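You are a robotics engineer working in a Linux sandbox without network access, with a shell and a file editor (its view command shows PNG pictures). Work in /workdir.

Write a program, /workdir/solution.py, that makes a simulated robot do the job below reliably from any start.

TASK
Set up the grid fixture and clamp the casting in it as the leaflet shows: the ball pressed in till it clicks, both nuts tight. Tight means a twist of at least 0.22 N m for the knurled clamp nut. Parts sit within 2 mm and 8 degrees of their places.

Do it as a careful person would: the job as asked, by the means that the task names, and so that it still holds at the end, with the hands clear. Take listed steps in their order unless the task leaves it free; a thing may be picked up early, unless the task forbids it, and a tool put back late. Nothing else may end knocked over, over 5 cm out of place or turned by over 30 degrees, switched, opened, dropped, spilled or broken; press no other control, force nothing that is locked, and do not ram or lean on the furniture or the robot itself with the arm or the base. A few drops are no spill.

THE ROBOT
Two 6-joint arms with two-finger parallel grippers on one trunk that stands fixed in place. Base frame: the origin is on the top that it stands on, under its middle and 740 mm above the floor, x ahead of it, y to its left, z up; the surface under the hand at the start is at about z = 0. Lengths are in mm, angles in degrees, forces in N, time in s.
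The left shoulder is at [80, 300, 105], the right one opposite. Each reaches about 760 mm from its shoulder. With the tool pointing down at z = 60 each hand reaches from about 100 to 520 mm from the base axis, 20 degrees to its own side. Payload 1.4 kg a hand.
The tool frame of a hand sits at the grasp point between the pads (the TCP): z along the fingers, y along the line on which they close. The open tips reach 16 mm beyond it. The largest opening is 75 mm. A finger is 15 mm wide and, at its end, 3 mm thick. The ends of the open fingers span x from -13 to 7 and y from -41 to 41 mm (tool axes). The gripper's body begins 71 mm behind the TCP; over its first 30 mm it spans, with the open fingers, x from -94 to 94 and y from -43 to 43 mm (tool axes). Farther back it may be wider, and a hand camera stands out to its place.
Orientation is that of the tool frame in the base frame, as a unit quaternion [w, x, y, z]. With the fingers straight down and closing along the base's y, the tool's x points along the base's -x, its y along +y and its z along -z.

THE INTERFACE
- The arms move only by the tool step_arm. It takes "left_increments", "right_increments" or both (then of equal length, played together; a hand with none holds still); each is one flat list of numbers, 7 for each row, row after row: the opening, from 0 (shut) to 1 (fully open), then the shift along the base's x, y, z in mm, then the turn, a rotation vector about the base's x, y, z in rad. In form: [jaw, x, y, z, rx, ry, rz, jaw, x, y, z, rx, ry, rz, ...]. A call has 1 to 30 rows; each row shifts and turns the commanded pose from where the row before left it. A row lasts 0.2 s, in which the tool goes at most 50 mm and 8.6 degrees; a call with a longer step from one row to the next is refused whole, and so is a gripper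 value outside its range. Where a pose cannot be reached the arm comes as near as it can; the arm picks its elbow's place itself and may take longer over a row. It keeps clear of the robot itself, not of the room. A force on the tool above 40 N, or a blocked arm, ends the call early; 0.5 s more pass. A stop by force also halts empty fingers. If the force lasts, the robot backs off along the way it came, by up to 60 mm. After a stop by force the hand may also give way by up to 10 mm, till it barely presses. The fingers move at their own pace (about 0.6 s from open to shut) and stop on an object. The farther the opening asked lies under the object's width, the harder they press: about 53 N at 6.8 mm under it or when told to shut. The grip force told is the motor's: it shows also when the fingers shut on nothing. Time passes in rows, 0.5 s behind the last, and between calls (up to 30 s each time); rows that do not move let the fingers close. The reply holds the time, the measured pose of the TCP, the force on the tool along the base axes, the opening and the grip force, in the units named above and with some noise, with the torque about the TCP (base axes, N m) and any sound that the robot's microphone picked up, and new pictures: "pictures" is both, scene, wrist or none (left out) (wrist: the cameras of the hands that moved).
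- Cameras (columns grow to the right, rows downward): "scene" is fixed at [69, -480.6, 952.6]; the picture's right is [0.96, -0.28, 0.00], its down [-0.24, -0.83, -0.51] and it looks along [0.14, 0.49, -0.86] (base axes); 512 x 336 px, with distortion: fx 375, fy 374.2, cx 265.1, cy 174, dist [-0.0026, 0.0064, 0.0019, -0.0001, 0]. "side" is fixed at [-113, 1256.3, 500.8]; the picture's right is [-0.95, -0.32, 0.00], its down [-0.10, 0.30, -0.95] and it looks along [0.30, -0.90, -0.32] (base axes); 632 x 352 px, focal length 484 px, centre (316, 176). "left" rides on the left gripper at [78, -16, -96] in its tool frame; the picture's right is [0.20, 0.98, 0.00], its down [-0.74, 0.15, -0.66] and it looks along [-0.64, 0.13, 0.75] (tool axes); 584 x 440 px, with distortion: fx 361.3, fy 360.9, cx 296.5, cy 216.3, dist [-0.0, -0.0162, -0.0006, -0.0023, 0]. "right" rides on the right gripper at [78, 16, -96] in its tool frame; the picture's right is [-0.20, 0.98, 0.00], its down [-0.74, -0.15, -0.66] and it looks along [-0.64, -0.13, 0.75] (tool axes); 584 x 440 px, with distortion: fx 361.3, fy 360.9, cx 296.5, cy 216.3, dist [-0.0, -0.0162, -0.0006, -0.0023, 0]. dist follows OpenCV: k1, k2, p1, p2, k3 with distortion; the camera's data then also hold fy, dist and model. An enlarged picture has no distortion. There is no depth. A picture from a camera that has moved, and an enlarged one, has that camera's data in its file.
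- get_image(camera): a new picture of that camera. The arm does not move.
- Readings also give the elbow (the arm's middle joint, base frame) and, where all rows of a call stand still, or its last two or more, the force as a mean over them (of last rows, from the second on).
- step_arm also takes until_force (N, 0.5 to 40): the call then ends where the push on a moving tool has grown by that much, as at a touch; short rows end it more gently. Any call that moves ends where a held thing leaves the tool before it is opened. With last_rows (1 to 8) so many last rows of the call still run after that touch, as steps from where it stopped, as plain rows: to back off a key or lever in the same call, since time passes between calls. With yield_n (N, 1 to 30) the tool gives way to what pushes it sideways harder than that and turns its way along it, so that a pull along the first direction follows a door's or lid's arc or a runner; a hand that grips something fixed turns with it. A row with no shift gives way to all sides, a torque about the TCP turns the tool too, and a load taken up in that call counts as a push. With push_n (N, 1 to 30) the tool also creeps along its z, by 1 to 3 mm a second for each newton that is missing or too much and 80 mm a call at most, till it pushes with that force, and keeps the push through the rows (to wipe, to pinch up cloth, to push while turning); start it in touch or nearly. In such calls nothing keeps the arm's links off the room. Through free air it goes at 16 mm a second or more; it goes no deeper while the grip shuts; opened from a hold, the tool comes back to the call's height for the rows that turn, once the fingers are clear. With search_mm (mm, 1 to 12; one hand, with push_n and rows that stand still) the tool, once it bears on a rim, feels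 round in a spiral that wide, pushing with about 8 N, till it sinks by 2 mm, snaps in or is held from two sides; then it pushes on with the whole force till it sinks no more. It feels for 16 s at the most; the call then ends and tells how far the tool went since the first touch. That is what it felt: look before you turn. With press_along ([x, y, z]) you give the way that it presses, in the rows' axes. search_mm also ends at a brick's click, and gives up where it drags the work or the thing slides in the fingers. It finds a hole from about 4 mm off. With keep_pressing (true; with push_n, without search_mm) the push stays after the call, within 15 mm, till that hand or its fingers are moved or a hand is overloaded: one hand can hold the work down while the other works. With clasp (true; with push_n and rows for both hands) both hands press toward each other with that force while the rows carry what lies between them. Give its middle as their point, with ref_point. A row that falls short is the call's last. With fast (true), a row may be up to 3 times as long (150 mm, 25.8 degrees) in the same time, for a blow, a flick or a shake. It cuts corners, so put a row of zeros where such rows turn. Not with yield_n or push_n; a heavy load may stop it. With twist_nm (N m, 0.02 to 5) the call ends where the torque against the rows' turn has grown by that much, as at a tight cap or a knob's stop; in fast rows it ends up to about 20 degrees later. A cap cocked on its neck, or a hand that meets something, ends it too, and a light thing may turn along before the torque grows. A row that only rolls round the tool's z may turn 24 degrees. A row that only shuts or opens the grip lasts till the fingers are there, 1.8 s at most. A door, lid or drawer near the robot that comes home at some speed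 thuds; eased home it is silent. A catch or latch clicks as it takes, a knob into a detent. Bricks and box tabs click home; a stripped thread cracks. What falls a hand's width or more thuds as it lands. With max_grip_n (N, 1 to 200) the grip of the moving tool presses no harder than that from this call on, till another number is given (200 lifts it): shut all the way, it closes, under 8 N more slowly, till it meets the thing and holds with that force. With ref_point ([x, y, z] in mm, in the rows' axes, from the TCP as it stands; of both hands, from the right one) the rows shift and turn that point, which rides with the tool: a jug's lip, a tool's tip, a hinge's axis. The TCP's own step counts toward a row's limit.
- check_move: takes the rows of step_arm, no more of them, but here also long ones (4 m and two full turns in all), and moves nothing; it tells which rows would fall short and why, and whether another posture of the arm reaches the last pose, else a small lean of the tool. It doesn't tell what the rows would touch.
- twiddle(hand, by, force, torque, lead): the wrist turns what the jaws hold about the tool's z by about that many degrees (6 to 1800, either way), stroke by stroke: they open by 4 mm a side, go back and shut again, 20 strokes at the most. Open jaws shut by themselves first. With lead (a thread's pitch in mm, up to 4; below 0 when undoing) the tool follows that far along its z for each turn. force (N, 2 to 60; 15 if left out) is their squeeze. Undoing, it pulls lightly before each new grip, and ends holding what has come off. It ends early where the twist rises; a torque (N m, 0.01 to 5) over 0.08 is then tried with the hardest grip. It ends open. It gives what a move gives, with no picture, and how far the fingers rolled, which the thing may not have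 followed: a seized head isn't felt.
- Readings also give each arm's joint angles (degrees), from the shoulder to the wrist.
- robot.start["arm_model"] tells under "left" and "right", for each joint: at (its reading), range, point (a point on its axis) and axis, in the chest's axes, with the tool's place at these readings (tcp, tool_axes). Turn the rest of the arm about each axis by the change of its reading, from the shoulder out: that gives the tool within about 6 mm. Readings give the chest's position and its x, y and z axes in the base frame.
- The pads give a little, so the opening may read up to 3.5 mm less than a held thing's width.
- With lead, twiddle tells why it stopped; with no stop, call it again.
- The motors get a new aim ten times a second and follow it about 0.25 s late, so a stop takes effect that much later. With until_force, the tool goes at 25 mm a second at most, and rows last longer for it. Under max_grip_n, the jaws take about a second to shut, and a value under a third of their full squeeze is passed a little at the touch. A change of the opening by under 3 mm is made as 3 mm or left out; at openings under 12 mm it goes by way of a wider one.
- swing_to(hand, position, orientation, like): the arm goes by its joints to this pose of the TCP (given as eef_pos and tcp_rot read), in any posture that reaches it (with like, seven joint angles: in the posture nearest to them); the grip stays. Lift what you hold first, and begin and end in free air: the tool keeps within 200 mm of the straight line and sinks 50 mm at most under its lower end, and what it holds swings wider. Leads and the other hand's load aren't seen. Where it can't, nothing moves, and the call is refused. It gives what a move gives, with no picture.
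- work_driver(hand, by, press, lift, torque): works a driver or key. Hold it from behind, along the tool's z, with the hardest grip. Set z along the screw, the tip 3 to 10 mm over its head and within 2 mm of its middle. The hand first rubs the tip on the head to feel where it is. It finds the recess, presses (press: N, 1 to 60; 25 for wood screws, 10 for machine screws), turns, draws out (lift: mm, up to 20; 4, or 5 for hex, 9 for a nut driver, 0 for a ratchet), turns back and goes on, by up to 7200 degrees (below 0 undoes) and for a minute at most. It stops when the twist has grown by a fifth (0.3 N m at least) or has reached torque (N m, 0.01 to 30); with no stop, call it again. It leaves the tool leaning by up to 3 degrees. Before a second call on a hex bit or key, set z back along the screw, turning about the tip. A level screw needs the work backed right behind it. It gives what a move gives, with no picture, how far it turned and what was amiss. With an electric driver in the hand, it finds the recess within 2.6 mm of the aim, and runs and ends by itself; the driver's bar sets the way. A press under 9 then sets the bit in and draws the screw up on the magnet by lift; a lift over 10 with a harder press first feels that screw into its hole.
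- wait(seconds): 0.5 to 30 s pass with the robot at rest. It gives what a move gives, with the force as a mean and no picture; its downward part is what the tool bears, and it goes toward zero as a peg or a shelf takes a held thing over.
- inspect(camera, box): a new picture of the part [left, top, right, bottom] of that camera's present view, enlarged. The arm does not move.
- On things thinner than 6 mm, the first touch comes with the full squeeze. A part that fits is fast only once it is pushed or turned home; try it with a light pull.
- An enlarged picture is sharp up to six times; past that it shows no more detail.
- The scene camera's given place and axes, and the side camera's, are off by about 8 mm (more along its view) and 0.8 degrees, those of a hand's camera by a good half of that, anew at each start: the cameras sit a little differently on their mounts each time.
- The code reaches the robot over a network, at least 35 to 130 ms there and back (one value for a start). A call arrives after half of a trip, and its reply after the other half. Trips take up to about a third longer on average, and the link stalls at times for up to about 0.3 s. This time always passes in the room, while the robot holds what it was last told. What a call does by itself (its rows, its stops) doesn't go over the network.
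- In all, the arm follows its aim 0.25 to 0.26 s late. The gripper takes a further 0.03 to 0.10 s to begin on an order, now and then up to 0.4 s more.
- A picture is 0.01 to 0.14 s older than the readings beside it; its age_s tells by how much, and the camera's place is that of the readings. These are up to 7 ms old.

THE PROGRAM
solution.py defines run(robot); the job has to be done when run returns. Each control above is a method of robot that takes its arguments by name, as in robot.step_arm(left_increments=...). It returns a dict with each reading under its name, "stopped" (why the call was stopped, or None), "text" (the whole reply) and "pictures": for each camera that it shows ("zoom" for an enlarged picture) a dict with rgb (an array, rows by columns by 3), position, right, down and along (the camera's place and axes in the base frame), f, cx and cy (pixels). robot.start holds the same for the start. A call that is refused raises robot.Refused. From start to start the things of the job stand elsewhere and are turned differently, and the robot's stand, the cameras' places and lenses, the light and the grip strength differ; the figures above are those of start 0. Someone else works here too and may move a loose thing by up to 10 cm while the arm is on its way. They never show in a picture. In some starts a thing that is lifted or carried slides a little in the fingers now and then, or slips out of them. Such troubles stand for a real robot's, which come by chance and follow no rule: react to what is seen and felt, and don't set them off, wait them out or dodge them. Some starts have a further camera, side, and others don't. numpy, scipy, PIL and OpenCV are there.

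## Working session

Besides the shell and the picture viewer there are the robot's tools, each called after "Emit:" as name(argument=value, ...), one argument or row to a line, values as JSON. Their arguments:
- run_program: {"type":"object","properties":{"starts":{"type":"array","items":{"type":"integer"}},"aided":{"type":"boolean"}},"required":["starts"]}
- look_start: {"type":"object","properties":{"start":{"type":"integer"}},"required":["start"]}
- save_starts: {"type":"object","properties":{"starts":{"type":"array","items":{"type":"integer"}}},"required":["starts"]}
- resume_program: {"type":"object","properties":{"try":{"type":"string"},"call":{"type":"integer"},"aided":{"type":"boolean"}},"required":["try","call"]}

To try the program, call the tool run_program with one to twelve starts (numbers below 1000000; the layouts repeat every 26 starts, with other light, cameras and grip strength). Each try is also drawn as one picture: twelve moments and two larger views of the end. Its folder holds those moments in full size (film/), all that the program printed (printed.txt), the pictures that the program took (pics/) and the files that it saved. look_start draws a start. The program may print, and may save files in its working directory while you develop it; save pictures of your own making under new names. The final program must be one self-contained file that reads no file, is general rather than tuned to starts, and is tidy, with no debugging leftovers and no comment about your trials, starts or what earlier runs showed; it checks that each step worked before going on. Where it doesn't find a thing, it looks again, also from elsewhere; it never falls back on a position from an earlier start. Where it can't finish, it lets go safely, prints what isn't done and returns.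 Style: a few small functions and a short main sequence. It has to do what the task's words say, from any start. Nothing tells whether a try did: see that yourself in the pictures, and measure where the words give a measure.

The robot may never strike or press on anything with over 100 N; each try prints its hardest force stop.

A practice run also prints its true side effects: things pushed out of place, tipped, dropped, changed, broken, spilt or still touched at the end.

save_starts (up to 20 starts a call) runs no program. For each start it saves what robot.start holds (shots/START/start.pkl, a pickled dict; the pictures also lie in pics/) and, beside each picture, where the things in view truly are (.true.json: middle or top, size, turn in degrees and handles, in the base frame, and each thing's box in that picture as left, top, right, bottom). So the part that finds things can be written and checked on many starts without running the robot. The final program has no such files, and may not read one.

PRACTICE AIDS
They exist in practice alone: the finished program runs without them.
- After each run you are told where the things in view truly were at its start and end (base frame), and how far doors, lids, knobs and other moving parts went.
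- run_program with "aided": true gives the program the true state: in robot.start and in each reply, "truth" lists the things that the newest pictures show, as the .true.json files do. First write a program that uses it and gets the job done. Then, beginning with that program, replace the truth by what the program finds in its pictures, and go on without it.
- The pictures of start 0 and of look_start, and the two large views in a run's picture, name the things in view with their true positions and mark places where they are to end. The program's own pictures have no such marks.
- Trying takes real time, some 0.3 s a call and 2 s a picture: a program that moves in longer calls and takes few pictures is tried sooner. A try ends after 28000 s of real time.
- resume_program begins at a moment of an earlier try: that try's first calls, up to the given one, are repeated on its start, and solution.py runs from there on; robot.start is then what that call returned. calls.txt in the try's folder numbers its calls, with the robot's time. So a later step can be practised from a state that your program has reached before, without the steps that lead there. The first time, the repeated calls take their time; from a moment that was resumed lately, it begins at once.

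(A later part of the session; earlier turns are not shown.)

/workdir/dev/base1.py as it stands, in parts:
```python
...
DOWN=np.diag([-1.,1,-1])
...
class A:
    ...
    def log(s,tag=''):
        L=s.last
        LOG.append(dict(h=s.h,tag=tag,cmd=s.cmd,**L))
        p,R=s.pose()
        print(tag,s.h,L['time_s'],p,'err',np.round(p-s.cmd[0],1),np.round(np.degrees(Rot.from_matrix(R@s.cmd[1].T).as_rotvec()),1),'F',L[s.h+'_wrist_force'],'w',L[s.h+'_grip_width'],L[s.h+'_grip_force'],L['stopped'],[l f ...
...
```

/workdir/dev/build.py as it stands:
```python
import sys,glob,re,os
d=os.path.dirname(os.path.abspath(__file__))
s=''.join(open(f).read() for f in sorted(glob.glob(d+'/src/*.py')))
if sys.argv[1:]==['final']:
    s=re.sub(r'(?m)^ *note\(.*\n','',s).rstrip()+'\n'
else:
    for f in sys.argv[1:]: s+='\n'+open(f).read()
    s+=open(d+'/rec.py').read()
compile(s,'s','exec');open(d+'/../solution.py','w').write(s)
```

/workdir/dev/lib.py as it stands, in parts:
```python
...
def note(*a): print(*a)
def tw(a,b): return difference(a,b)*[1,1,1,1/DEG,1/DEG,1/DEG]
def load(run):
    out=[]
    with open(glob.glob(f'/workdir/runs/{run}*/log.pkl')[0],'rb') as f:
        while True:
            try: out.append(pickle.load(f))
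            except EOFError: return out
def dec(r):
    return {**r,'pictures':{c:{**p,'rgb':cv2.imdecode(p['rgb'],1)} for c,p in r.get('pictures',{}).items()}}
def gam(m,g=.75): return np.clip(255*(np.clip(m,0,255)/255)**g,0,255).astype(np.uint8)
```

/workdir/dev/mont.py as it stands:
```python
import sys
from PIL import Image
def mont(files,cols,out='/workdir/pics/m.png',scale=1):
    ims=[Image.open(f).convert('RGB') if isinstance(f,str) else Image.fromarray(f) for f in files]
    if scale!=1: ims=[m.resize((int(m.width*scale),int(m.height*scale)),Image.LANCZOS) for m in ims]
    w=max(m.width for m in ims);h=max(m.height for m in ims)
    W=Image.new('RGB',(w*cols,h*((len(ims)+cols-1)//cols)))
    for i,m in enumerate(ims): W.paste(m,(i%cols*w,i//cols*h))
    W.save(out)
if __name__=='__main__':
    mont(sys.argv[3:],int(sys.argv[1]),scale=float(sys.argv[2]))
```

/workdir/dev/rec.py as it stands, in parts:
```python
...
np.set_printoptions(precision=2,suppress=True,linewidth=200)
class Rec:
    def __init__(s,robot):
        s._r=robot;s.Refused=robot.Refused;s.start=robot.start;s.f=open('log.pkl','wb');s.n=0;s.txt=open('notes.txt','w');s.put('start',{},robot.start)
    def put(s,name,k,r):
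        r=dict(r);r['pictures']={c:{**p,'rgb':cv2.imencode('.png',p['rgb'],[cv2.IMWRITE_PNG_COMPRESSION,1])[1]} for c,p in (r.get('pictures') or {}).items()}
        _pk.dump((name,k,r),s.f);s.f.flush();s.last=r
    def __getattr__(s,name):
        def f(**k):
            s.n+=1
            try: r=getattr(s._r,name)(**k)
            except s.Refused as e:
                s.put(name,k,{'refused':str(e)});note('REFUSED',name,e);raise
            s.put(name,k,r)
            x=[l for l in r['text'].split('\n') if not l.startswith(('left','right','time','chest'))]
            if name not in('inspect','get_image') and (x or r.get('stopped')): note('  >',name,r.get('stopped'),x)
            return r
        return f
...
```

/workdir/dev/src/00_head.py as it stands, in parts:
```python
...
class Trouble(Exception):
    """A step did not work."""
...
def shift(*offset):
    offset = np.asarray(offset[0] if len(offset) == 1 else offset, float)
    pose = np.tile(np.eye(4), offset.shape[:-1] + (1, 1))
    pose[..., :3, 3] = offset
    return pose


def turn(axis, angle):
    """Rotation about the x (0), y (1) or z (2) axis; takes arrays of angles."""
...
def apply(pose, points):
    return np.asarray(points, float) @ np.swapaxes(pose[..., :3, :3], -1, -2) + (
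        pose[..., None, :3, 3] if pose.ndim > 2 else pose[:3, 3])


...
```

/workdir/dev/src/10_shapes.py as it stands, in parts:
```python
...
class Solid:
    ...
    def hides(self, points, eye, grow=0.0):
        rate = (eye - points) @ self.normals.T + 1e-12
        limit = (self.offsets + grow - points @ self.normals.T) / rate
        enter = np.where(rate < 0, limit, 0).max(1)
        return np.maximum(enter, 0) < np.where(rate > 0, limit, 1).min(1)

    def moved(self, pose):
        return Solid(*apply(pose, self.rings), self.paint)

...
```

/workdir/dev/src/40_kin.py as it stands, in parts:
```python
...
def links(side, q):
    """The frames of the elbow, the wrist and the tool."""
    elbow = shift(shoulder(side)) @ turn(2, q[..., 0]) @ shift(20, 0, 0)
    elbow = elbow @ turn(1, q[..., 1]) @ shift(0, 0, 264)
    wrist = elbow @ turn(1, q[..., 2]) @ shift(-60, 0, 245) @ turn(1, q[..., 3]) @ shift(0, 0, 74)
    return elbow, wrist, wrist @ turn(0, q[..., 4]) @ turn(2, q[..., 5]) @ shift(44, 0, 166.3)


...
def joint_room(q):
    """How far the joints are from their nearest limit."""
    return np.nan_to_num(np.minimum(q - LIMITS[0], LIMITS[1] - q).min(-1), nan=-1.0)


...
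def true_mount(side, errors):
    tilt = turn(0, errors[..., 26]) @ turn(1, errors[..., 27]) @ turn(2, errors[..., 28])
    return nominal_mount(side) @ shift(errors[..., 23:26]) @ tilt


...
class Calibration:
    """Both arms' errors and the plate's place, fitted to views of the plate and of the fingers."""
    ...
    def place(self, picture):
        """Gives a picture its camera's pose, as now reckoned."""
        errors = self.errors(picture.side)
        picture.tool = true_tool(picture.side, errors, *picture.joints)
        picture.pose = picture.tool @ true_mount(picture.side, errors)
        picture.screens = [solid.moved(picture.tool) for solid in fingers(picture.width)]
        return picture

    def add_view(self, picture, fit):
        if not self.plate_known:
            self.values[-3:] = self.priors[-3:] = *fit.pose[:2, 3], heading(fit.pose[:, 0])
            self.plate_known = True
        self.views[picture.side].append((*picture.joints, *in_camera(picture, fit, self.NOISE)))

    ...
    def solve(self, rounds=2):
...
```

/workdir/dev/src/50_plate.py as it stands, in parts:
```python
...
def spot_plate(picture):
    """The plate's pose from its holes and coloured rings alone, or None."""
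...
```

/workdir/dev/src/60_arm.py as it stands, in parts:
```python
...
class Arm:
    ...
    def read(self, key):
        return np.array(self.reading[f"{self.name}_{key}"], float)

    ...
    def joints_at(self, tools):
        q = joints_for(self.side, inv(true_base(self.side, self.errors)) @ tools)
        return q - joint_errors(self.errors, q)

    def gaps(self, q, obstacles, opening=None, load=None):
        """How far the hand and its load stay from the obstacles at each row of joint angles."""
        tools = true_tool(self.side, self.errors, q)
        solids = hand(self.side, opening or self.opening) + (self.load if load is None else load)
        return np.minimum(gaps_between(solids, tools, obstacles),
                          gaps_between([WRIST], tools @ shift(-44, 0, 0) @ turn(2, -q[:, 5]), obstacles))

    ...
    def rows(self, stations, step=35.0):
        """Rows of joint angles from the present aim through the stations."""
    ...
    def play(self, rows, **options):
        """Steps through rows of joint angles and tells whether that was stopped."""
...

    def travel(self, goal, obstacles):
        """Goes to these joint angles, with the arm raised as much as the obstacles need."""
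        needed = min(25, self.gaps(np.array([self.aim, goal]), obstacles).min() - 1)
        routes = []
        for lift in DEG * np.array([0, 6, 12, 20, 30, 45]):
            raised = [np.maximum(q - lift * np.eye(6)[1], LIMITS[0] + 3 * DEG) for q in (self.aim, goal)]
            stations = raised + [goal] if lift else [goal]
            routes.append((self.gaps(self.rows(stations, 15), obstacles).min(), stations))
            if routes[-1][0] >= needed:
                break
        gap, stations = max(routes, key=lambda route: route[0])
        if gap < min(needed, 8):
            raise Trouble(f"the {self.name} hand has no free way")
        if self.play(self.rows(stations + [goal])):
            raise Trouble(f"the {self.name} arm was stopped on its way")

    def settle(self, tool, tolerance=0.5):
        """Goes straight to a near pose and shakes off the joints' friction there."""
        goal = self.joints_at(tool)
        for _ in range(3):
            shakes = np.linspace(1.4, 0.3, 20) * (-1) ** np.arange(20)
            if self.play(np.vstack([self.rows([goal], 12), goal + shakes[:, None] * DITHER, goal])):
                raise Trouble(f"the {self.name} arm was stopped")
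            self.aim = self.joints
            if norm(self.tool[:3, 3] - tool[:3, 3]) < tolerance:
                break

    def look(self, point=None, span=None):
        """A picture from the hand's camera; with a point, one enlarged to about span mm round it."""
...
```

View /workdir/pics/m.png

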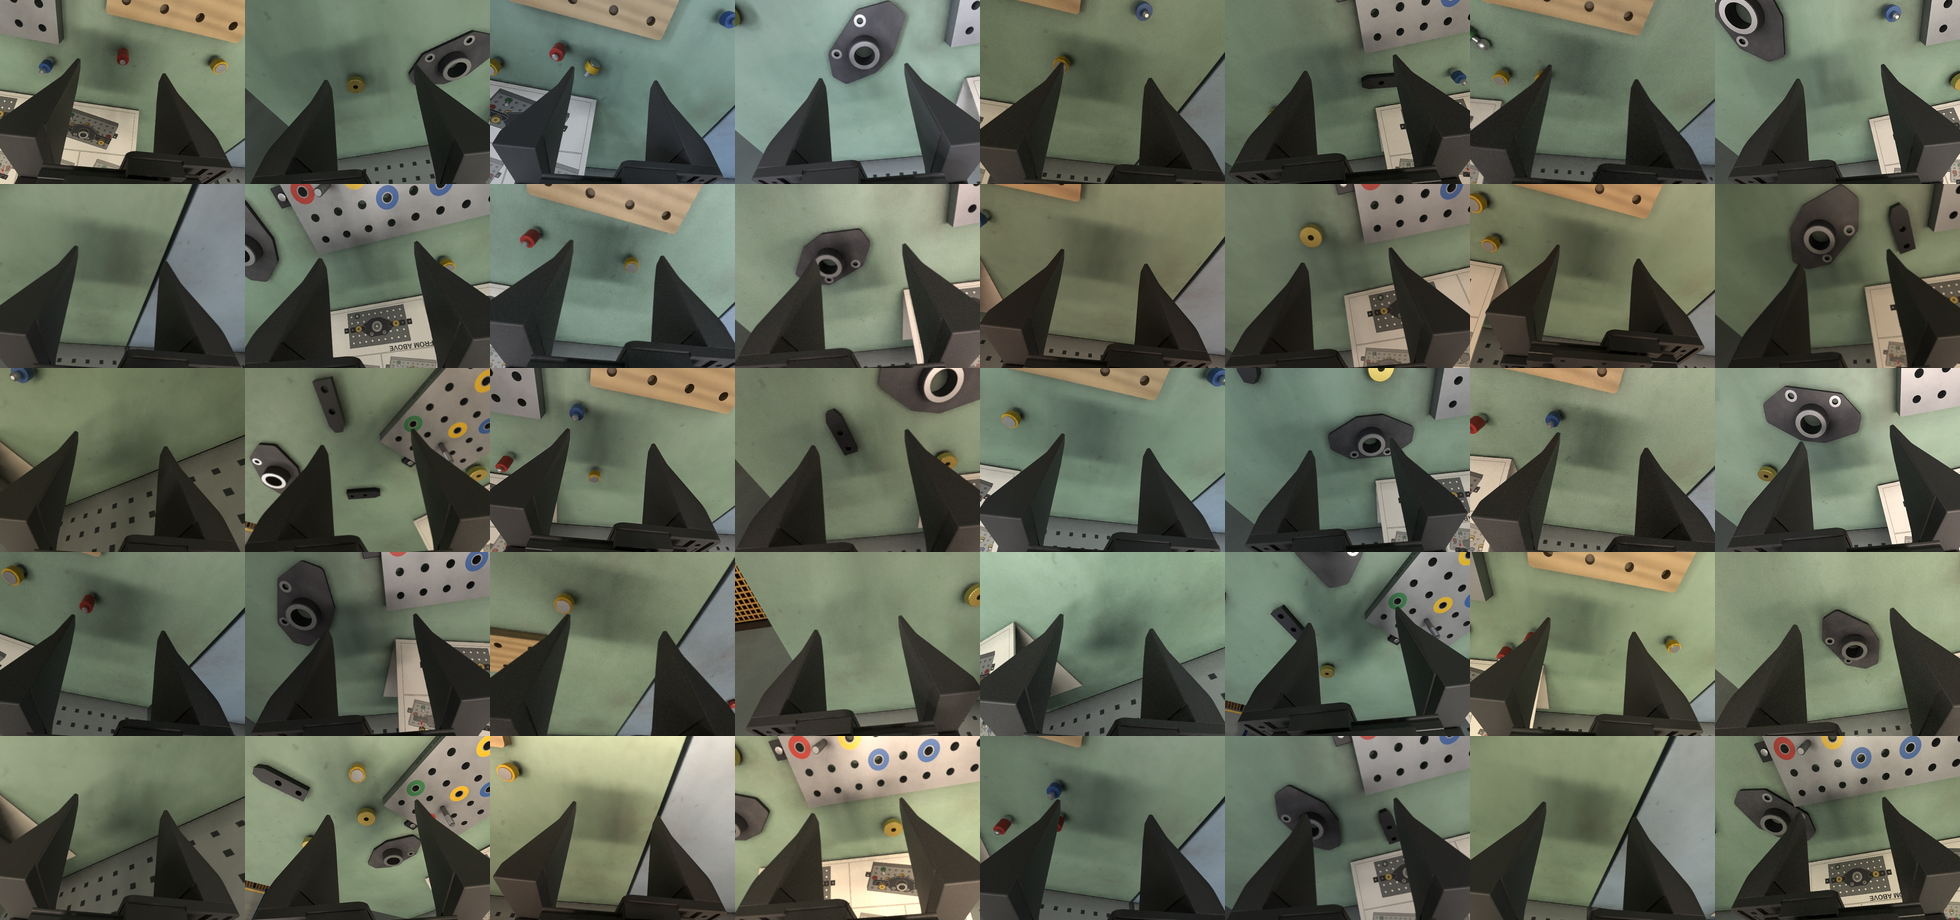

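```bash
cd /workdir/dev; cat > src/70_cell.py <<'E'
# ---------------------------------------------------------------- looking round the bench

def grid(*ranges):
    """Every combination of the values, as one flat array for each range."""
    return [values.ravel() for values in np.meshgrid(*ranges, indexing="ij")]


class Cell:
    """Both arms and all that is known of the bench."""

    def __init__(self, robot):
        self.calibration = Calibration()
        self.arms = [Arm(robot, side, self.calibration) for side in (1, -1)]
        self.furniture = [box(2000, 2000, 0, 85), box(400, 2000, 0, 270, (785, 0))]  # all that is not yet seen
        self.parts, self.pictures = [], []

    @property
    def plate(self):
        return self.calibration.plate()

    def obstacles(self, but=None):
        return [TABLE, *STANDS, *self.furniture,
                *(solid.moved(part.pose) for part in self.parts if part is not but for solid in part.kind.hull)]

    def go(self, arm, q):
        """Parks the other arm and takes this one to the joint angles."""
        for other in self.arms:
            if other is not arm and np.abs(other.aim - other.rest).max() > 5 * DEG:
                other.travel(other.rest, self.obstacles())
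        arm.travel(q, self.obstacles())

    def viewpoints(self, arm, point, distance):
        """Joint angles at which the hand's camera sees the point, and how slanted each view is."""
        azimuth, slant, spin = grid(DEG * np.arange(0, 360, 30), DEG * np.array([8, 20, 32, 44, 55]),
                                    DEG * np.arange(0, 360, 20))
        cameras = shift(point) @ turn(2, azimuth) @ turn(1, slant) @ shift(0, 0, distance) @ DOWN @ turn(2, spin)
        q = arm.joints_at(cameras @ turn(0, -14 * DEG) @ inv(true_mount(arm.side, arm.errors)))
        keep = (joint_room(q) > 5 * DEG) & (np.abs(q[:, 4]) < 65 * DEG) & (np.abs(q[:, 0]) < 110 * DEG)
        for solid in STANDS:
            keep &= ~solid.hides(cameras[:, :3, 3], point + 15 * Z, 15)
        keep[keep] = arm.gaps(q[keep], self.obstacles()) > 30
        return q[keep], slant[keep]

    def look_at(self, point, distance=320):
        """A picture of this point, by whichever hand sees it best, or None."""
        offers = [(slant / DEG + 8 * norm(q - arm.aim), arm, q) for arm in self.arms
                  for q, slant in zip(*self.viewpoints(arm, point, distance))]
        if not offers:
            return None
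        _, arm, q = min(offers, key=lambda offer: offer[0])
        self.go(arm, q)
        return self.photograph(arm)

    def photograph(self, arm):
        arm.play(np.array([arm.aim]))
        picture = arm.look()
        self.pictures.append(picture)
        guess = spot_plate(picture)
        if guess is not None:
            fit = fit_pose(picture, PLATE, guess, [5] * 3 + [2 * DEG] * 3, 1.5)
            note("plate", arm.name, round(fit.support, 2), fit.count, tw(fit.pose, self.plate))
            if fit.support > 0.6:
                self.calibration.add_view(picture, fit)
                self.calibration.solve()
        return picture

    def find_plate(self):
        for x, y in itertools.product((350, 250, 450), (100, -100, 300, -300)):
            self.look_at(np.array([x, y, 0.0]), 350)
            if self.calibration.plate_known:
                return
        raise Trouble("the plate is not to be seen")

    def calibrate(self, arm):
        """Views the plate from postures that differ as much as they can."""
        q = np.vstack([self.viewpoints(arm, self.plate[:3, 3], distance)[0] for distance in (240, 300, 360)])
        novelty = 100 - norm(q - arm.aim, axis=1)
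        for _ in range(10):
            if len(self.calibration.views[arm.side]) >= 6 or not len(q):
                break
            chosen = q[novelty.argmax()]
            novelty = np.minimum(novelty, norm((q - chosen) * [2, 1, 1, 1, 1, 0.7], axis=1))
            self.go(arm, chosen)
            self.photograph(arm)


E
mkdir -p exp; cat > exp/survey.py <<'E'
def truths(r,T):
    for t in r.get('truth') or []: T[(t['name'],tuple(np.round(np.array(t['centre'])/25)))]=t
def run(robot):
    cell=Cell(robot);T={};truths(robot.start,T)
    for arm in cell.arms:
        arm.play(arm.rows([np.r_[arm.aim[0],arm.rest[1:]],arm.rest]))
    cell.find_plate()
    for arm in cell.arms: truths(arm.reading,T)
    lf=[t for t in T.values() if 'leaflet' in t['name']]
    if lf:
        cell.furniture[1]=LEAFLET.moved(shift(*lf[0]['centre'][:2],0)@turn(2,(lf[0]['yaw']+90)*DEG)@shift(-105,0,0))
    else: note('no leaflet')
    for arm in cell.arms: cell.calibrate(arm)
    for x,y in [(380,-150),(380,110),(190,110),(190,-150),(0,-170),(0,130),(-190,110),(-190,-150),(-380,-150),(-380,110)]:
        p=cell.look_at(apply(cell.plate,[x,y,-TOP]))
        if p is None: note('no view',x,y)
    note(cell.calibration.values[-3:],(cell.calibration.values/cell.calibration.sizes)[:-3].reshape(2,-1))
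E
python3 build.py exp/survey.py; cat > fake.py <<'E'
from lib import *
class Fake:
    class Refused(Exception): pass
    def __init__(s,n): s.start=pickle.load(open(f'../shots/{n}/start.pkl','rb'))
E
cat > t8.py <<'E'
from fake import *
import time
cell=Cell(Fake(0))
for p in [(350,100,0),(350,-100,0),(360,200,20),(360,-240,20)]:
  for a in cell.arms:
    t=time.time();print(p,a.name,[len(cell.viewpoints(a,np.array(p,float),d)[0]) for d in (240,300,350)],time.time()-t)
E
python3 t8.py
```

```text
(350, 100, 0) left [0, 32, 43] 0.02580857276916504
(350, 100, 0) right [0, 15, 27] 0.02057051658630371
(350, -100, 0) left [0, 15, 27] 0.02099323272705078
(350, -100, 0) right [0, 32, 43] 0.02440190315246582
(360, 200, 20) left [0, 48, 34] 0.022331714630126953
(360, 200, 20) right [0, 11, 21] 0.01753520965576172
(360, -240, 20) left [0, 8, 17] 0.01686835289001465
(360, -240, 20) right [0, 50, 33] 0.02201700210571289
```

Emit:
run_program(
  starts=[0,1,5,8],
  aided=true,
)

```text
start 0: the program ran to its end; ended at 180 s after 83 calls; force stops 0; side effects: none; picture: runs/009_start0/film.png
truly, at the start (base frame, mm): yellow rest pad middle [415.0, 449.0, 14.0], turned -64.0 degrees; yellow rest pad middle [190.0, 254.0, 14.0], turned -18.0 degrees; yellow rest pad middle [154.0, 162.0, 14.0], turned 31.0 degrees; blue locating pin middle [473.0, 181.0, 21.0], turned 113.0 degrees; blue locating pin middle [255.0, 358.0, 21.0], turned 153.0 degrees; red heel post middle [428.0, 298.0, 22.0], turned -160.0 degrees; red heel post middle [166.0, 434.0, 22.0], turned -19.0 degrees; bearing cover casting middle [490.0, -173.0, 13.0], turned 104.0 degrees; black strap clamp middle [194.0, -298.0, 6.0], turned -164.0 degrees; black strap clamp middle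 [189.0, -10.0, 6.0], turned 139.0 degrees; green tooling ball middle [514.0, 18.0, 9.0], turned 165.0 degrees; knurled clamp nut middle [359.0, -123.0, 10.0], turned 37.0 degrees; knurled clamp nut middle [482.0, -339.0, 10.0], turned -157.0 degrees; locator block middle [330.0, 360.0, 9.0], turned -90.0 degrees; fixture leaflet middle [662.0, 151.0, 133.0], turned -89.0 degrees
truly, at the end (base frame, mm): yellow rest pad middle [415.0, 449.0, 14.0], turned -64.0 degrees; yellow rest pad middle [190.0, 254.0, 14.0], turned -18.0 degrees; yellow rest pad middle [154.0, 162.0, 14.0], turned 31.0 degrees; blue locating pin middle [473.0, 181.0, 21.0], turned 113.0 degrees; blue locating pin middle [255.0, 358.0, 21.0], turned 153.0 degrees; red heel post middle [428.0, 298.0, 22.0], turned -160.0 degrees; red heel post middle [166.0, 434.0, 22.0], turned -19.0 degrees; bearing cover casting middle [490.0, -173.0, 13.0], turned 104.0 degrees; black strap clamp middle [194.0, -298.0, 6.0], turned -164.0 degrees; black strap clamp middle [189.0, -10.0, 6.0], turned 139.0 degrees; green tooling ball middle [514.0, 18.0, 9.0], turned 165.0 degrees; knurled clamp nut middle [359.0, -123.0, 10.0], turned 37.0 degrees; knurled clamp nut middle [482.0, -339.0, 10.0], turned -157.0 degrees; locator block middle [330.0, 360.0, 9.0], turned -90.0 degrees; fixture leaflet middle [662.0, 151.0, 133.0], turned -89.0 degrees
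calls 83 real 222 cpu 4

start 1: the program ran to its end; ended at 150 s after 77 calls; force stops 0; side effects: none; picture: runs/009_start1/film.png
truly, at the start (base frame, mm): yellow rest pad middle [471.0, 132.0, 14.0], turned -147.0 degrees; yellow rest pad middle [447.0, 271.0, 11.0], turned -112.0 degrees; yellow rest pad middle [232.0, 205.0, 14.0], turned 47.0 degrees; blue locating pin middle [328.0, 427.0, 21.0], turned -89.0 degrees; blue locating pin middle [215.0, 325.0, 21.0], turned 108.0 degrees; red heel post middle [236.0, 137.0, 22.0], turned -90.0 degrees; red heel post middle [422.0, 225.0, 22.0], turned 171.0 degrees; bearing cover casting middle [419.0, -295.0, 13.0], turned 133.0 degrees; black strap clamp middle [146.0, -206.0, 6.0], turned -61.0 degrees; black strap clamp middle [184.0, 53.0, 6.0], turned 42.0 degrees; green tooling ball middle [331.0, 143.0, 9.0], turned -156.0 degrees; knurled clamp nut middle [162.0, -281.0, 10.0], turned -103.0 degrees; knurled clamp nut middle [336.0, -461.0, 10.0], turned -135.0 degrees; locator block middle [330.0, 260.0, 9.0], turned -90.0 degrees; fixture leaflet middle [604.0, 80.0, 133.0], turned -91.0 degrees
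truly, at the end (base frame, mm): yellow rest pad middle [471.0, 132.0, 14.0], turned -147.0 degrees; yellow rest pad middle [447.0, 271.0, 11.0], turned -112.0 degrees; yellow rest pad middle [232.0, 205.0, 14.0], turned 47.0 degrees; blue locating pin middle [328.0, 427.0, 21.0], turned -89.0 degrees; blue locating pin middle [215.0, 325.0, 21.0], turned 108.0 degrees; red heel post middle [236.0, 137.0, 22.0], turned -90.0 degrees; red heel post middle [422.0, 225.0, 22.0], turned 171.0 degrees; bearing cover casting middle [419.0, -295.0, 13.0], turned 133.0 degrees; black strap clamp middle [146.0, -206.0, 6.0], turned -61.0 degrees; black strap clamp middle [184.0, 53.0, 6.0], turned 42.0 degrees; green tooling ball middle [331.0, 143.0, 9.0], turned -156.0 degrees; knurled clamp nut middle [162.0, -281.0, 10.0], turned -103.0 degrees; knurled clamp nut middle [336.0, -461.0, 10.0], turned -135.0 degrees; locator block middle [330.0, 260.0, 9.0], turned -90.0 degrees; fixture leaflet middle [604.0, 80.0, 133.0], turned -91.0 degrees
calls 77 real 192 cpu 4

start 5: the program ran to its end; ended at 70 s after 32 calls; force stops 0; side effects: none; picture: runs/009_start5/film.png
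truly, at the start (base frame, mm): yellow rest pad middle [463.0, 328.0, 14.0], turned -111.0 degrees; yellow rest pad middle [260.0, 368.0, 14.0], turned -136.0 degrees; yellow rest pad middle [231.0, 169.0, 14.0], turned -97.0 degrees; blue locating pin middle [290.0, 153.0, 21.0], turned 146.0 degrees; blue locating pin middle [209.0, 86.0, 21.0], turned -6.0 degrees; red heel post middle [441.0, 182.0, 22.0], turned -159.0 degrees; red heel post middle [298.0, 423.0, 22.0], turned 173.0 degrees; bearing cover casting middle [453.0, -356.0, 13.0], turned -67.0 degrees; black strap clamp middle [244.0, -339.0, 6.0], turned 38.0 degrees; black strap clamp middle [136.0, -33.0, 6.0], turned -51.0 degrees; green tooling ball middle [507.0, 26.0, 9.0], turned 65.0 degrees; knurled clamp nut middle [99.0, -129.0, 10.0], turned 128.0 degrees; knurled clamp nut middle [179.0, -421.0, 10.0], turned 36.0 degrees; locator block middle [349.0, 284.0, 9.0], turned -95.0 degrees; fixture leaflet middle [656.0, -37.0, 133.0], turned -93.0 degrees
truly, at the end (base frame, mm): yellow rest pad middle [463.0, 328.0, 14.0], turned -111.0 degrees; yellow rest pad middle [260.0, 368.0, 14.0], turned -136.0 degrees; yellow rest pad middle [231.0, 169.0, 14.0], turned -97.0 degrees; blue locating pin middle [290.0, 153.0, 21.0], turned 146.0 degrees; blue locating pin middle [209.0, 86.0, 21.0], turned -6.0 degrees; red heel post middle [441.0, 182.0, 22.0], turned -159.0 degrees; red heel post middle [298.0, 423.0, 22.0], turned 173.0 degrees; bearing cover casting middle [453.0, -356.0, 13.0], turned -67.0 degrees; black strap clamp middle [244.0, -339.0, 6.0], turned 38.0 degrees; black strap clamp middle [136.0, -33.0, 6.0], turned -51.0 degrees; green tooling ball middle [507.0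, 26.0, 9.0], turned 65.0 degrees; knurled clamp nut middle [99.0, -129.0, 10.0], turned 128.0 degrees; knurled clamp nut middle [179.0, -421.0, 10.0], turned 36.0 degrees; locator block middle [349.0, 284.0, 9.0], turned -95.0 degrees; fixture leaflet middle [656.0, -37.0, 133.0], turned -93.0 degrees
Traceback (most recent call last):
  File "solution.py", line 814, in run
    try: _run(REC)
         ~~~~^^^^^
  File "solution.py", line 779, in run
    for arm in cell.arms: cell.calibrate(arm)
                          ~~~~~~~~~~~~~~^^^^^
  File "solution.py", line 762, in calibrate
    self.go(arm, chosen)
    ~~~~~~~^^^^^^^^^^^^^
  File "solution.py", line 709, in go
    arm.travel(q, self.obstacles())
    ~~~~~~~~~~^^^^^^^^^^^^^^^^^^^^^
  File "solution.py", line 646, in travel
    raise Trouble(f"the {self.name} hand has no free way")
<run_path>.Trouble: the right hand has no free way

calls 32 real 96 cpu 2

start 8: the program ran to its end; ended at 88 s after 43 calls; force stops 0; side effects: none; picture: runs/009_start8/film.png
truly, at the start (base frame, mm): yellow rest pad middle [398.0, 94.0, 14.0], turned -166.0 degrees; yellow rest pad middle [264.0, 100.0, 14.0], turned 110.0 degrees; yellow rest pad middle [248.0, -133.0, 14.0], turned 88.0 degrees; blue locating pin middle [41.0, -98.0, 21.0], turned -10.0 degrees; blue locating pin middle [383.0, 177.0, 21.0], turned 78.0 degrees; red heel post middle [227.0, 250.0, 22.0], turned -120.0 degrees; red heel post middle [302.0, 123.0, 22.0], turned -133.0 degrees; bearing cover casting middle [509.0, -496.0, 13.0], turned 164.0 degrees; black strap clamp middle [602.0, -342.0, 6.0], turned 87.0 degrees; black strap clamp middle [398.0, -346.0, 6.0], turned -1.0 degrees; green tooling ball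 middle [520.0, -37.0, 9.0], turned -68.0 degrees; knurled clamp nut middle [300.0, -285.0, 10.0], turned 61.0 degrees; knurled clamp nut middle [568.0, -112.0, 10.0], turned -40.0 degrees; locator block middle [191.0, 64.0, 9.0], turned -45.0 degrees; fixture leaflet middle [694.0, -7.0, 133.0], turned -49.0 degrees
truly, at the end (base frame, mm): yellow rest pad middle [398.0, 94.0, 14.0], turned -166.0 degrees; yellow rest pad middle [264.0, 100.0, 14.0], turned 110.0 degrees; yellow rest pad middle [248.0, -133.0, 14.0], turned 88.0 degrees; blue locating pin middle [41.0, -98.0, 21.0], turned -10.0 degrees; blue locating pin middle [383.0, 177.0, 21.0], turned 78.0 degrees; red heel post middle [227.0, 250.0, 22.0], turned -120.0 degrees; red heel post middle [302.0, 123.0, 22.0], turned -133.0 degrees; bearing cover casting middle [509.0, -496.0, 13.0], turned 164.0 degrees; black strap clamp middle [602.0, -342.0, 6.0], turned 87.0 degrees; black strap clamp middle [398.0, -346.0, 6.0], turned -1.0 degrees; green tooling ball middle [520.0, -37.0, 9.0], turned -68.0 degrees; knurled clamp nut middle [300.0, -285.0, 10.0], turned 61.0 degrees; knurled clamp nut middle [568.0, -112.0, 10.0], turned -40.0 degrees; locator block middle [191.0, 64.0, 9.0], turned -45.0 degrees
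Traceback (most recent call last):
  File "solution.py", line 814, in run
    try: _run(REC)
         ~~~~^^^^^
  File "solution.py", line 779, in run
    for arm in cell.arms: cell.calibrate(arm)
                          ~~~~~~~~~~~~~~^^^^^
  File "solution.py", line 762, in calibrate
    self.go(arm, chosen)
    ~~~~~~~^^^^^^^^^^^^^
  File "solution.py", line 709, in go
    arm.travel(q, self.obstacles())
    ~~~~~~~~~~^^^^^^^^^^^^^^^^^^^^^
  File "solution.py", line 646, in travel
    raise Trouble(f"the {self.name} hand has no free way")
<run_path>.Trouble: the right hand has no free way

calls 43 real 105 cpu 3
```

```bash
cd /workdir; cat runs/009_start0/notes.txt | cut -c1-220; for s in 5 8; do grep -v '^ \|Trace' runs/009_start$s/notes.txt | cut -c1-200 | head -30; done; cd dev; python3 - <<'E'
from lib import *
L=load('009_start0')
mont([dec(r)['pictures'][k['camera']]['rgb'] for n,k,r in L if n=='get_image'],5,scale=.66)
E
```

```text
[6 0] plate left 0.99 619 [359.45  77.84  -2.68   0.27   0.78 -89.27]
[9 0] plate left 0.99 599 [-1.94 -1.5   0.78  0.09 -0.14 -0.27]
[13 0] plate left 1.0 688 [ 3.67 -3.69  0.25  0.9  -1.73  0.54]
[16 0] plate left 1.0 550 [ 0.89 -1.5   0.75 -0.53  0.13 -0.18]
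[19 0] plate left 1.0 647 [-1.39 -0.75 -0.38  0.17 -0.02 -0.23]
[22 0] plate left 1.0 673 [ 0.04 -0.5   0.36  0.01 -0.   -0.03]
[26 0] plate right 1.0 656 [-13.06   1.58  -4.    -0.93   0.09   3.4 ]
[30 0] plate right 1.0 651 [  5.68 -11.23 -11.34  -3.2    0.32  -0.15]
[34 0] plate right 1.0 532 [ 2.3  -3.02  6.93 -0.43 -0.12 -0.14]
[37 0] plate right 1.0 555 [-0.12  0.31  0.01  0.23  0.16  0.23]
[41 0] plate right 1.0 661 [ 0.27  0.2   1.58 -0.01 -0.06  0.06]
[44 0] plate right 1.0 626 [-0.55  0.04  0.17  0.17  0.01  0.19]
[63 0] plate right 1.0 437 [-0.51  0.26 -0.32  0.01 -0.    0.15]
[75 0] plate right 0.93 399 [-0.47  0.33  0.13 -0.04  0.06  0.04]
[83 0] [360.88  69.91  -1.56] [[ 0.11  0.73 -0.61  0.19 -0.98  0.56  0.7  -0.25 -0.34  0.54  0.23 -0.6   0.03 -0.2   0.04  0.55  0.29  0.    0.3  -0.13  0.16 -0.48  0.    0.41  0.73 -0.71 -0.74  0.55  0.38]
 [-0.11 -0.73 -0.11  0.07 -0.62  0.21  0.12  0.16 -1.36 -0.27  1.55 -1.13 -0.48 -0.32  0.04  0.29 -0.02  0.    1.09  0.06  0.35 -1.03  0.   -0.1  -0.1   0.67  0.9  -0.38  0.06]]
[6 0] plate left 0.92 531 [364.84 -35.37  14.62  -1.71  -1.8  -87.91]
[9 0] plate left 0.99 639 [-4.95 -2.94  0.98 -0.67  0.43 -0.21]
[13 0] plate left 1.0 671 [-7.92 -4.32  2.11  0.41  0.22 -0.13]
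[16 0] plate left 1.0 566 [-5.83 -7.59  0.82  0.03  0.46  0.27]
[19 0] plate left 1.0 622 [ 0.18  0.71 -0.58  0.02  0.   -0.03]
[22 0] plate left 1.0 565 [-1.17 -0.99  0.4   0.22 -0.01 -0.13]
[26 0] plate right 0.99 662 [-0.7   2.    7.25  0.72 -2.7   1.13]
[29 0] plate right 0.99 608 [-6.09 16.44 -0.13  2.22 -0.19 -0.43]
[32 0] plate right 0.99 652 [ 6.11 -0.77  3.04 -0.16 -0.22 -0.51]
<run_path>.Trouble: the right hand has no free way

[6 0] plate left 1.0 443 [ 407.57 -124.2    -5.77    0.76    1.67  -46.05]
[9 0] plate left 1.0 659 [-0.84 -0.88  1.91 -0.16  0.16 -0.1 ]
[13 0] plate left 1.0 604 [10.33  0.23  0.81 -0.75 -1.07  0.13]
[16 0] plate left 1.0 665 [-3.55 -2.91 -0.16  0.2   0.3   0.22]
[19 0] plate left 1.0 653 [ 0.1  -0.2  -0.59 -0.1   0.09 -0.07]
[25 0] plate left 1.0 674 [-1.01 -1.05  0.36 -0.01  0.04 -0.02]
[29 0] plate right 1.0 552 [-11.49   4.24   5.68   1.6    2.09  -1.02]
[33 0] plate right 0.99 663 [-0.22  7.44  2.07  0.59  0.46 -0.07]
[37 0] plate right 1.0 632 [ 0.38  1.39 -2.85  0.08 -0.13 -0.53]
[40 0] plate right 1.0 492 [ 1.09 -1.73  2.27 -0.03  0.18  0.02]
[43 0] plate right 1.0 570 [-0.04  1.38 -1.31 -0.21  0.15  0.18]
<run_path>.Trouble: the right hand has no free way
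```

View /workdir/pics/m.png

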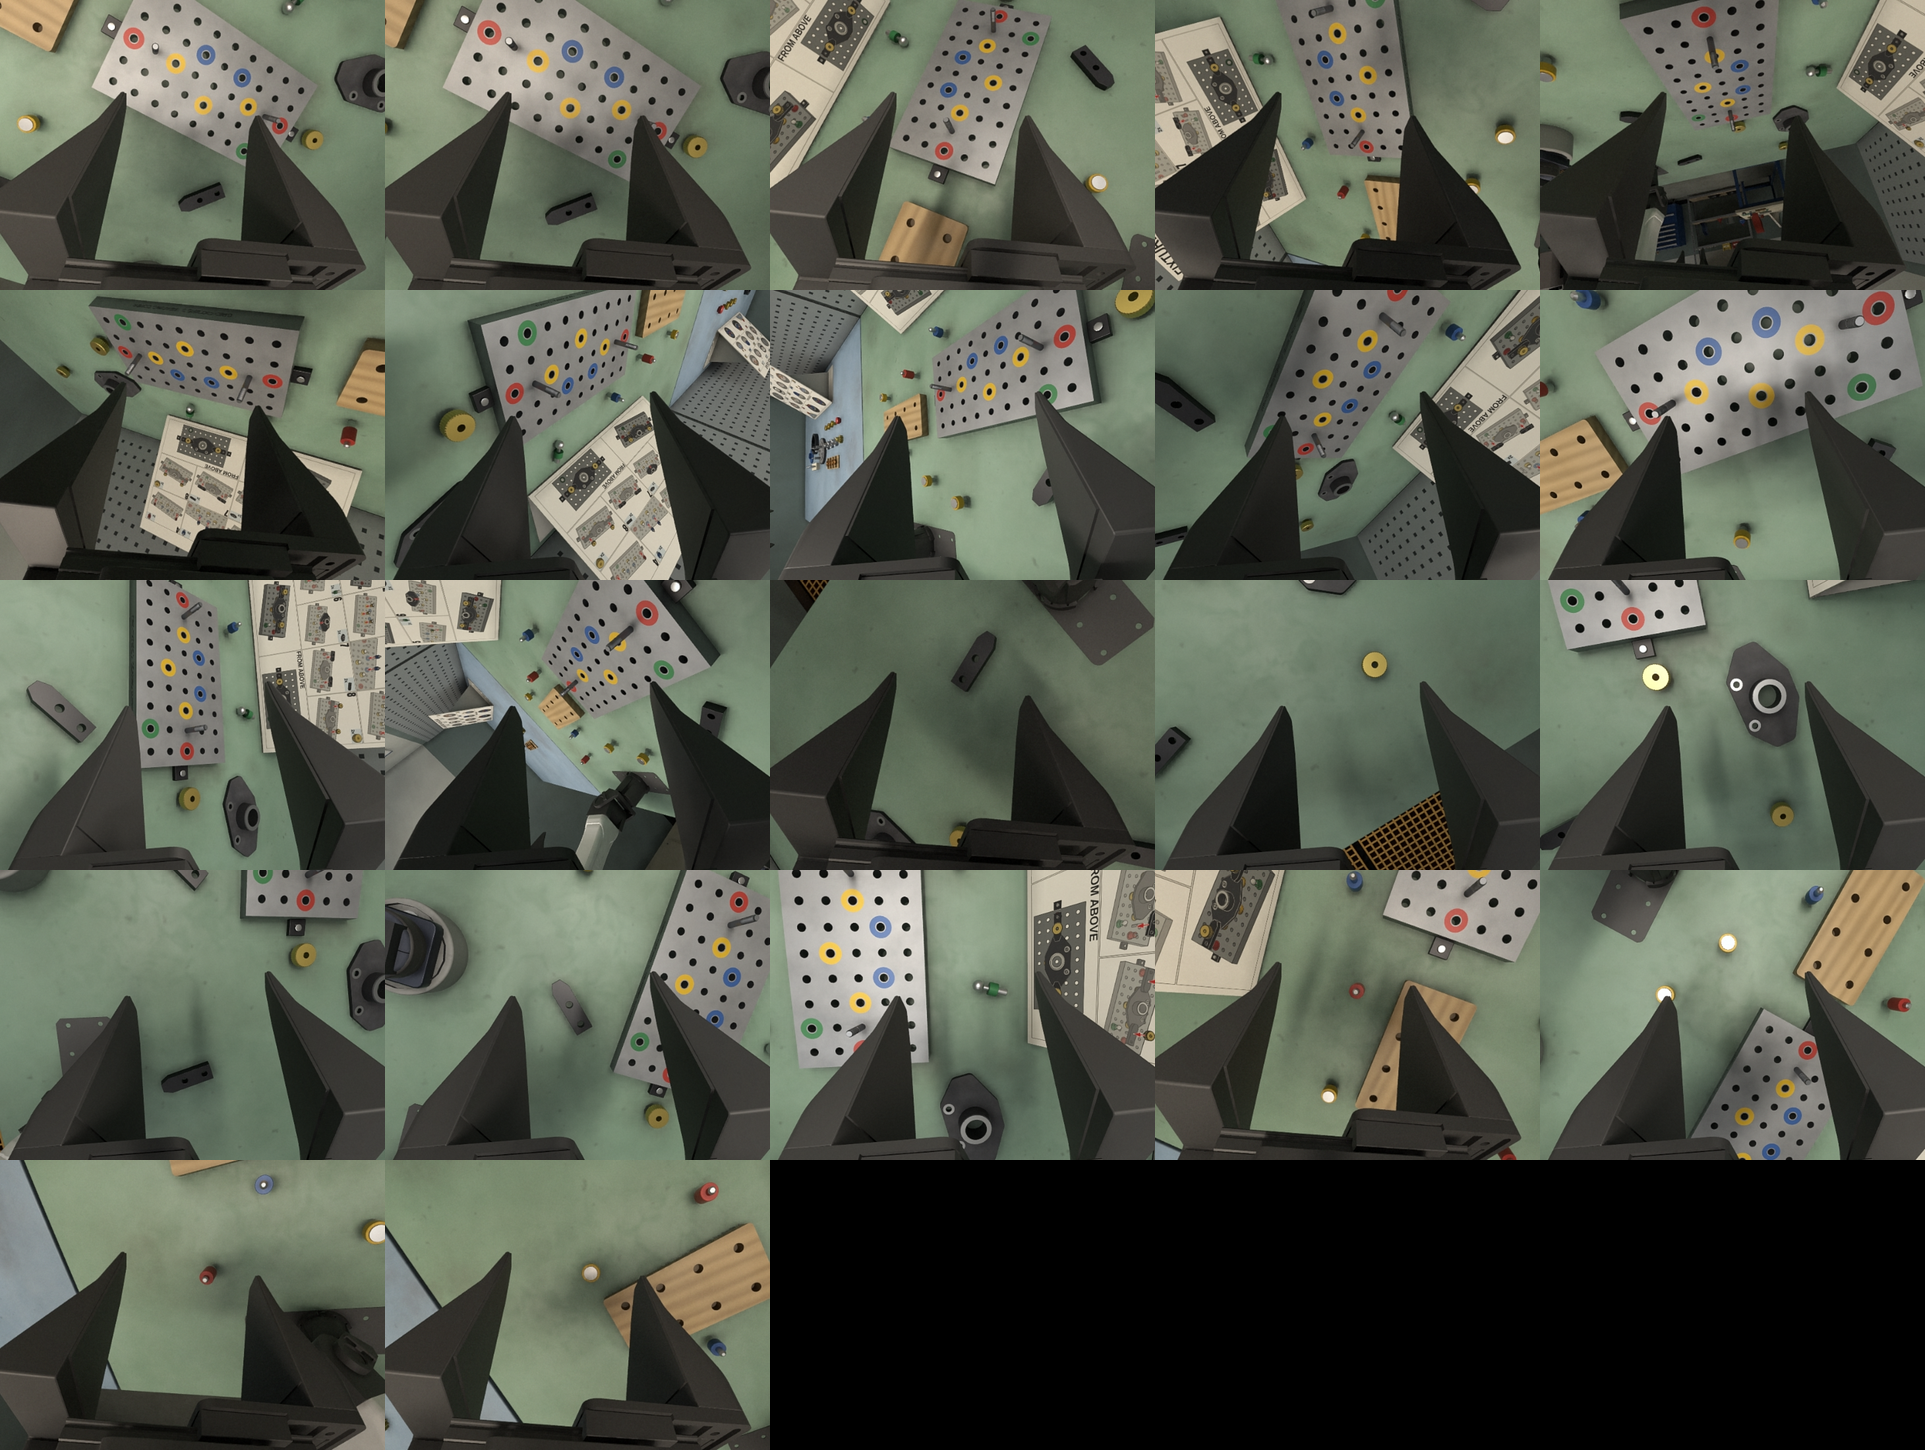

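```bash
cd /workdir/dev; cat >> fake.py <<'E'
class End(BaseException): pass
class Replay:
    class Refused(Exception): pass
    def __init__(s,run,upto=10**9):
        s.L=load(run);s.start=dec(s.L[0][2]);s.n=0;s.upto=upto
    def __getattr__(s,name):
        def f(**k):
            s.n+=1
            if s.n>=len(s.L) or s.n>s.upto: raise End
            n,kk,r=s.L[s.n]
            if n!=name: print('MISMATCH',s.n,n,name);raise End
            if 'refused' in r: raise s.Refused(r['refused'])
            return dec(r)
        return f
def frame(tb,name):
    while tb:
        if tb.tb_frame.f_code.co_name==name: return tb.tb_frame.f_locals
        tb=tb.tb_next
E
cat > t9.py <<'E'
from fake import *
import lib
lib.note=lambda *a:None
exec(open('exp/survey.py').read())
for r in ('009_start5','009_start8'):
    try: run(Replay(r))
    except Trouble as e:
        v=frame(e.__traceback__,'travel');a=v['self']
        print(a.aim/DEG,v['goal']/DEG,[round(x[0]) for x in v['routes']],links(-1,a.aim)[2][:3,3],links(-1,v['goal'])[2][:3,3])
        for x in v['routes']: print([round(a.gaps(a.rows(x[1],15),[o]).min()) for o in v['obstacles']])
E
python3 t9.py
```

```text
[ 71.34 -48.35 139.63  49.8   34.56 -91.84] [ 15.91 -48.26 138.91  43.75 -30.86 111.1 ] [-28, -33, -38, -38, -35, -33] [ 243.51 -164.64  191.13] [ 238.12 -123.88  212.34]
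[40, 40, 40, -28, 8, 40]
[40, 40, 40, -33, 24, 40]
[40, 40, 40, -38, 40, 40]
[40, 40, 40, -38, 40, 40]
[40, 40, 40, -35, 40, 40]
[40, 40, 40, -33, 40, 40]
[ 22.82 -56.2  143.27  43.11  -8.35  72.11] [  27.19  -35.56  138.41   35.86    4.83 -106.26] [1, -3, -7, -13, -21, -22] [ 229.15 -157.68  164.01] [ 338.04 -220.23  154.46]
[40, 40, 40, 1, 14, 40]
[40, 40, 40, -3, 33, 40]
[40, 40, 40, -7, 33, 40]
[40, 40, 40, -13, 33, 40]
[40, 40, 40, -21, 33, 40]
[40, 40, 40, -22, 33, 40]
```

```bash
cd /workdir/dev; python3 - <<'E'
s=open('src/60_arm.py').read()
a=s.index('    def travel(');b=s.index('    def settle(')
s=s[:a]+'''    def travel(self, goal, obstacles):
        """Goes to these joint angles, with the arm raised or bent aside as the obstacles need."""
        needed = min(25, self.gaps(np.array([self.aim, goal]), obstacles).min() - 1)
        lifts = np.outer([0, 6, 12, 20, 30], [0, -1, 0, 0, 0, 0])
        dodges = np.random.default_rng(0).normal(size=(80, 6)) * np.outer(np.linspace(8, 30, 80), [.5, 1, 1, 1, .5, 0])
        gap, route = -np.inf, None
        for detour in DEG * np.vstack([lifts, dodges]):
            ends = np.clip([self.aim + detour, goal + detour], *(LIMITS + [[4 * DEG], [-4 * DEG]]))
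            stations = [*ends, goal] if detour.any() else [goal]
            gap, route = max((gap, route), (self.gaps(self.rows(stations, 15), obstacles).min(), stations),
                             key=lambda choice: choice[0])
            if gap >= needed:
                break
        if gap < min(needed, 8):
            raise Trouble(f"the {self.name} hand has no free way")
        if self.play(self.rows(route + [goal])):
            raise Trouble(f"the {self.name} arm was stopped on its way")

'''+s[b:]
open('src/60_arm.py','w').write(s)
s=open('rec.py').read()
s=s.replace("s._r=robot;","s._r=robot;s.old=[]\n        if RESUME:\n            f=open(RESUME[0],'rb');s.old=[_pk.load(f) for _ in range(RESUME[1]+1)];robot.start=_dec(s.old[0][2])\n        ")
s=s.replace("            try: r=getattr(s._r,name)(**k)","""            try:
                if s.n<len(s.old):
                    assert s.old[s.n][0]==name,(s.n,name,s.old[s.n][0])
                    if 'refused' in s.old[s.n][2]: raise s.Refused(s.old[s.n][2]['refused'])
                    r=_dec(s.old[s.n][2])
                else: r=getattr(s._r,name)(**k)""")
s=s.replace("class Rec:","RESUME=None\ndef _dec(r): return {**r,'pictures':{c:{**p,'rgb':cv2.imdecode(p['rgb'],1)} for c,p in r.get('pictures',{}).items()}}\nclass Rec:")
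open('rec.py','w').write(s)
s=open('build.py').read()
s=s.replace("    for f in sys.argv[1:]: s+='\\n'+open(f).read()","    for f in sys.argv[1:]:\n        if ':' not in f: s+='\\n'+open(f).read()")
s=s.replace("compile(s","""    for f in sys.argv[1:]:
        if ':' in f: s=s.replace('RESUME=None',f"RESUME=('/workdir/runs/{f.split(':')[0]}/log.pkl',{f.split(':')[1]})")
compile(s""")
open('build.py','w').write(s)
E
cat > t10.py <<'E'
from fake import *
import lib
lib.note=lambda *a:None
src=open('exp/survey.py').read().replace('cell=Cell(robot)','global cell;cell=Cell(robot)')
note=lib.note
exec(src)
run(Replay('009_start0'))
for p in cell.pictures: cell.calibration.place(p)
def ortho(p,T,w,h,s):
    xs,ys=np.meshgrid(np.arange(-w*s,w*s+1)/s,-np.arange(-h*s,h*s+1)/s)
    im=gam(p.sample(p.project(apply(T,np.stack([xs,ys,0*xs],-1)))))
    for x in range(-w//10*10,w+1,10): im[::4,int((x+w)*s)%im.shape[1]]=(255,0,0) if x==0 else (255,255,0)
    for y in range(-h//10*10,h+1,10): im[int((h-y)*s)%im.shape[0],::4]=(255,0,0) if y==0 else (255,255,0)
    return im
P=cell.pictures
mont([ortho(P[14],shift(490,-173,8)@turn(2,104*DEG),80,50,5),ortho(P[10],shift(189,-10,12)@turn(2,139*DEG),50,30,8),ortho(P[17],shift(514,18,9)@turn(2,165*DEG),40,20,10),ortho(P[16],shift(0,0,0),130,80,3),ortho(P[12],shift(60,-300,0)@turn(2,np.pi/2),130,80,3),ortho(P[10],cell.plate@shift(130,0,-8),50,30,8)],2)
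E
python3 t10.py
```

```text
(no output)
```

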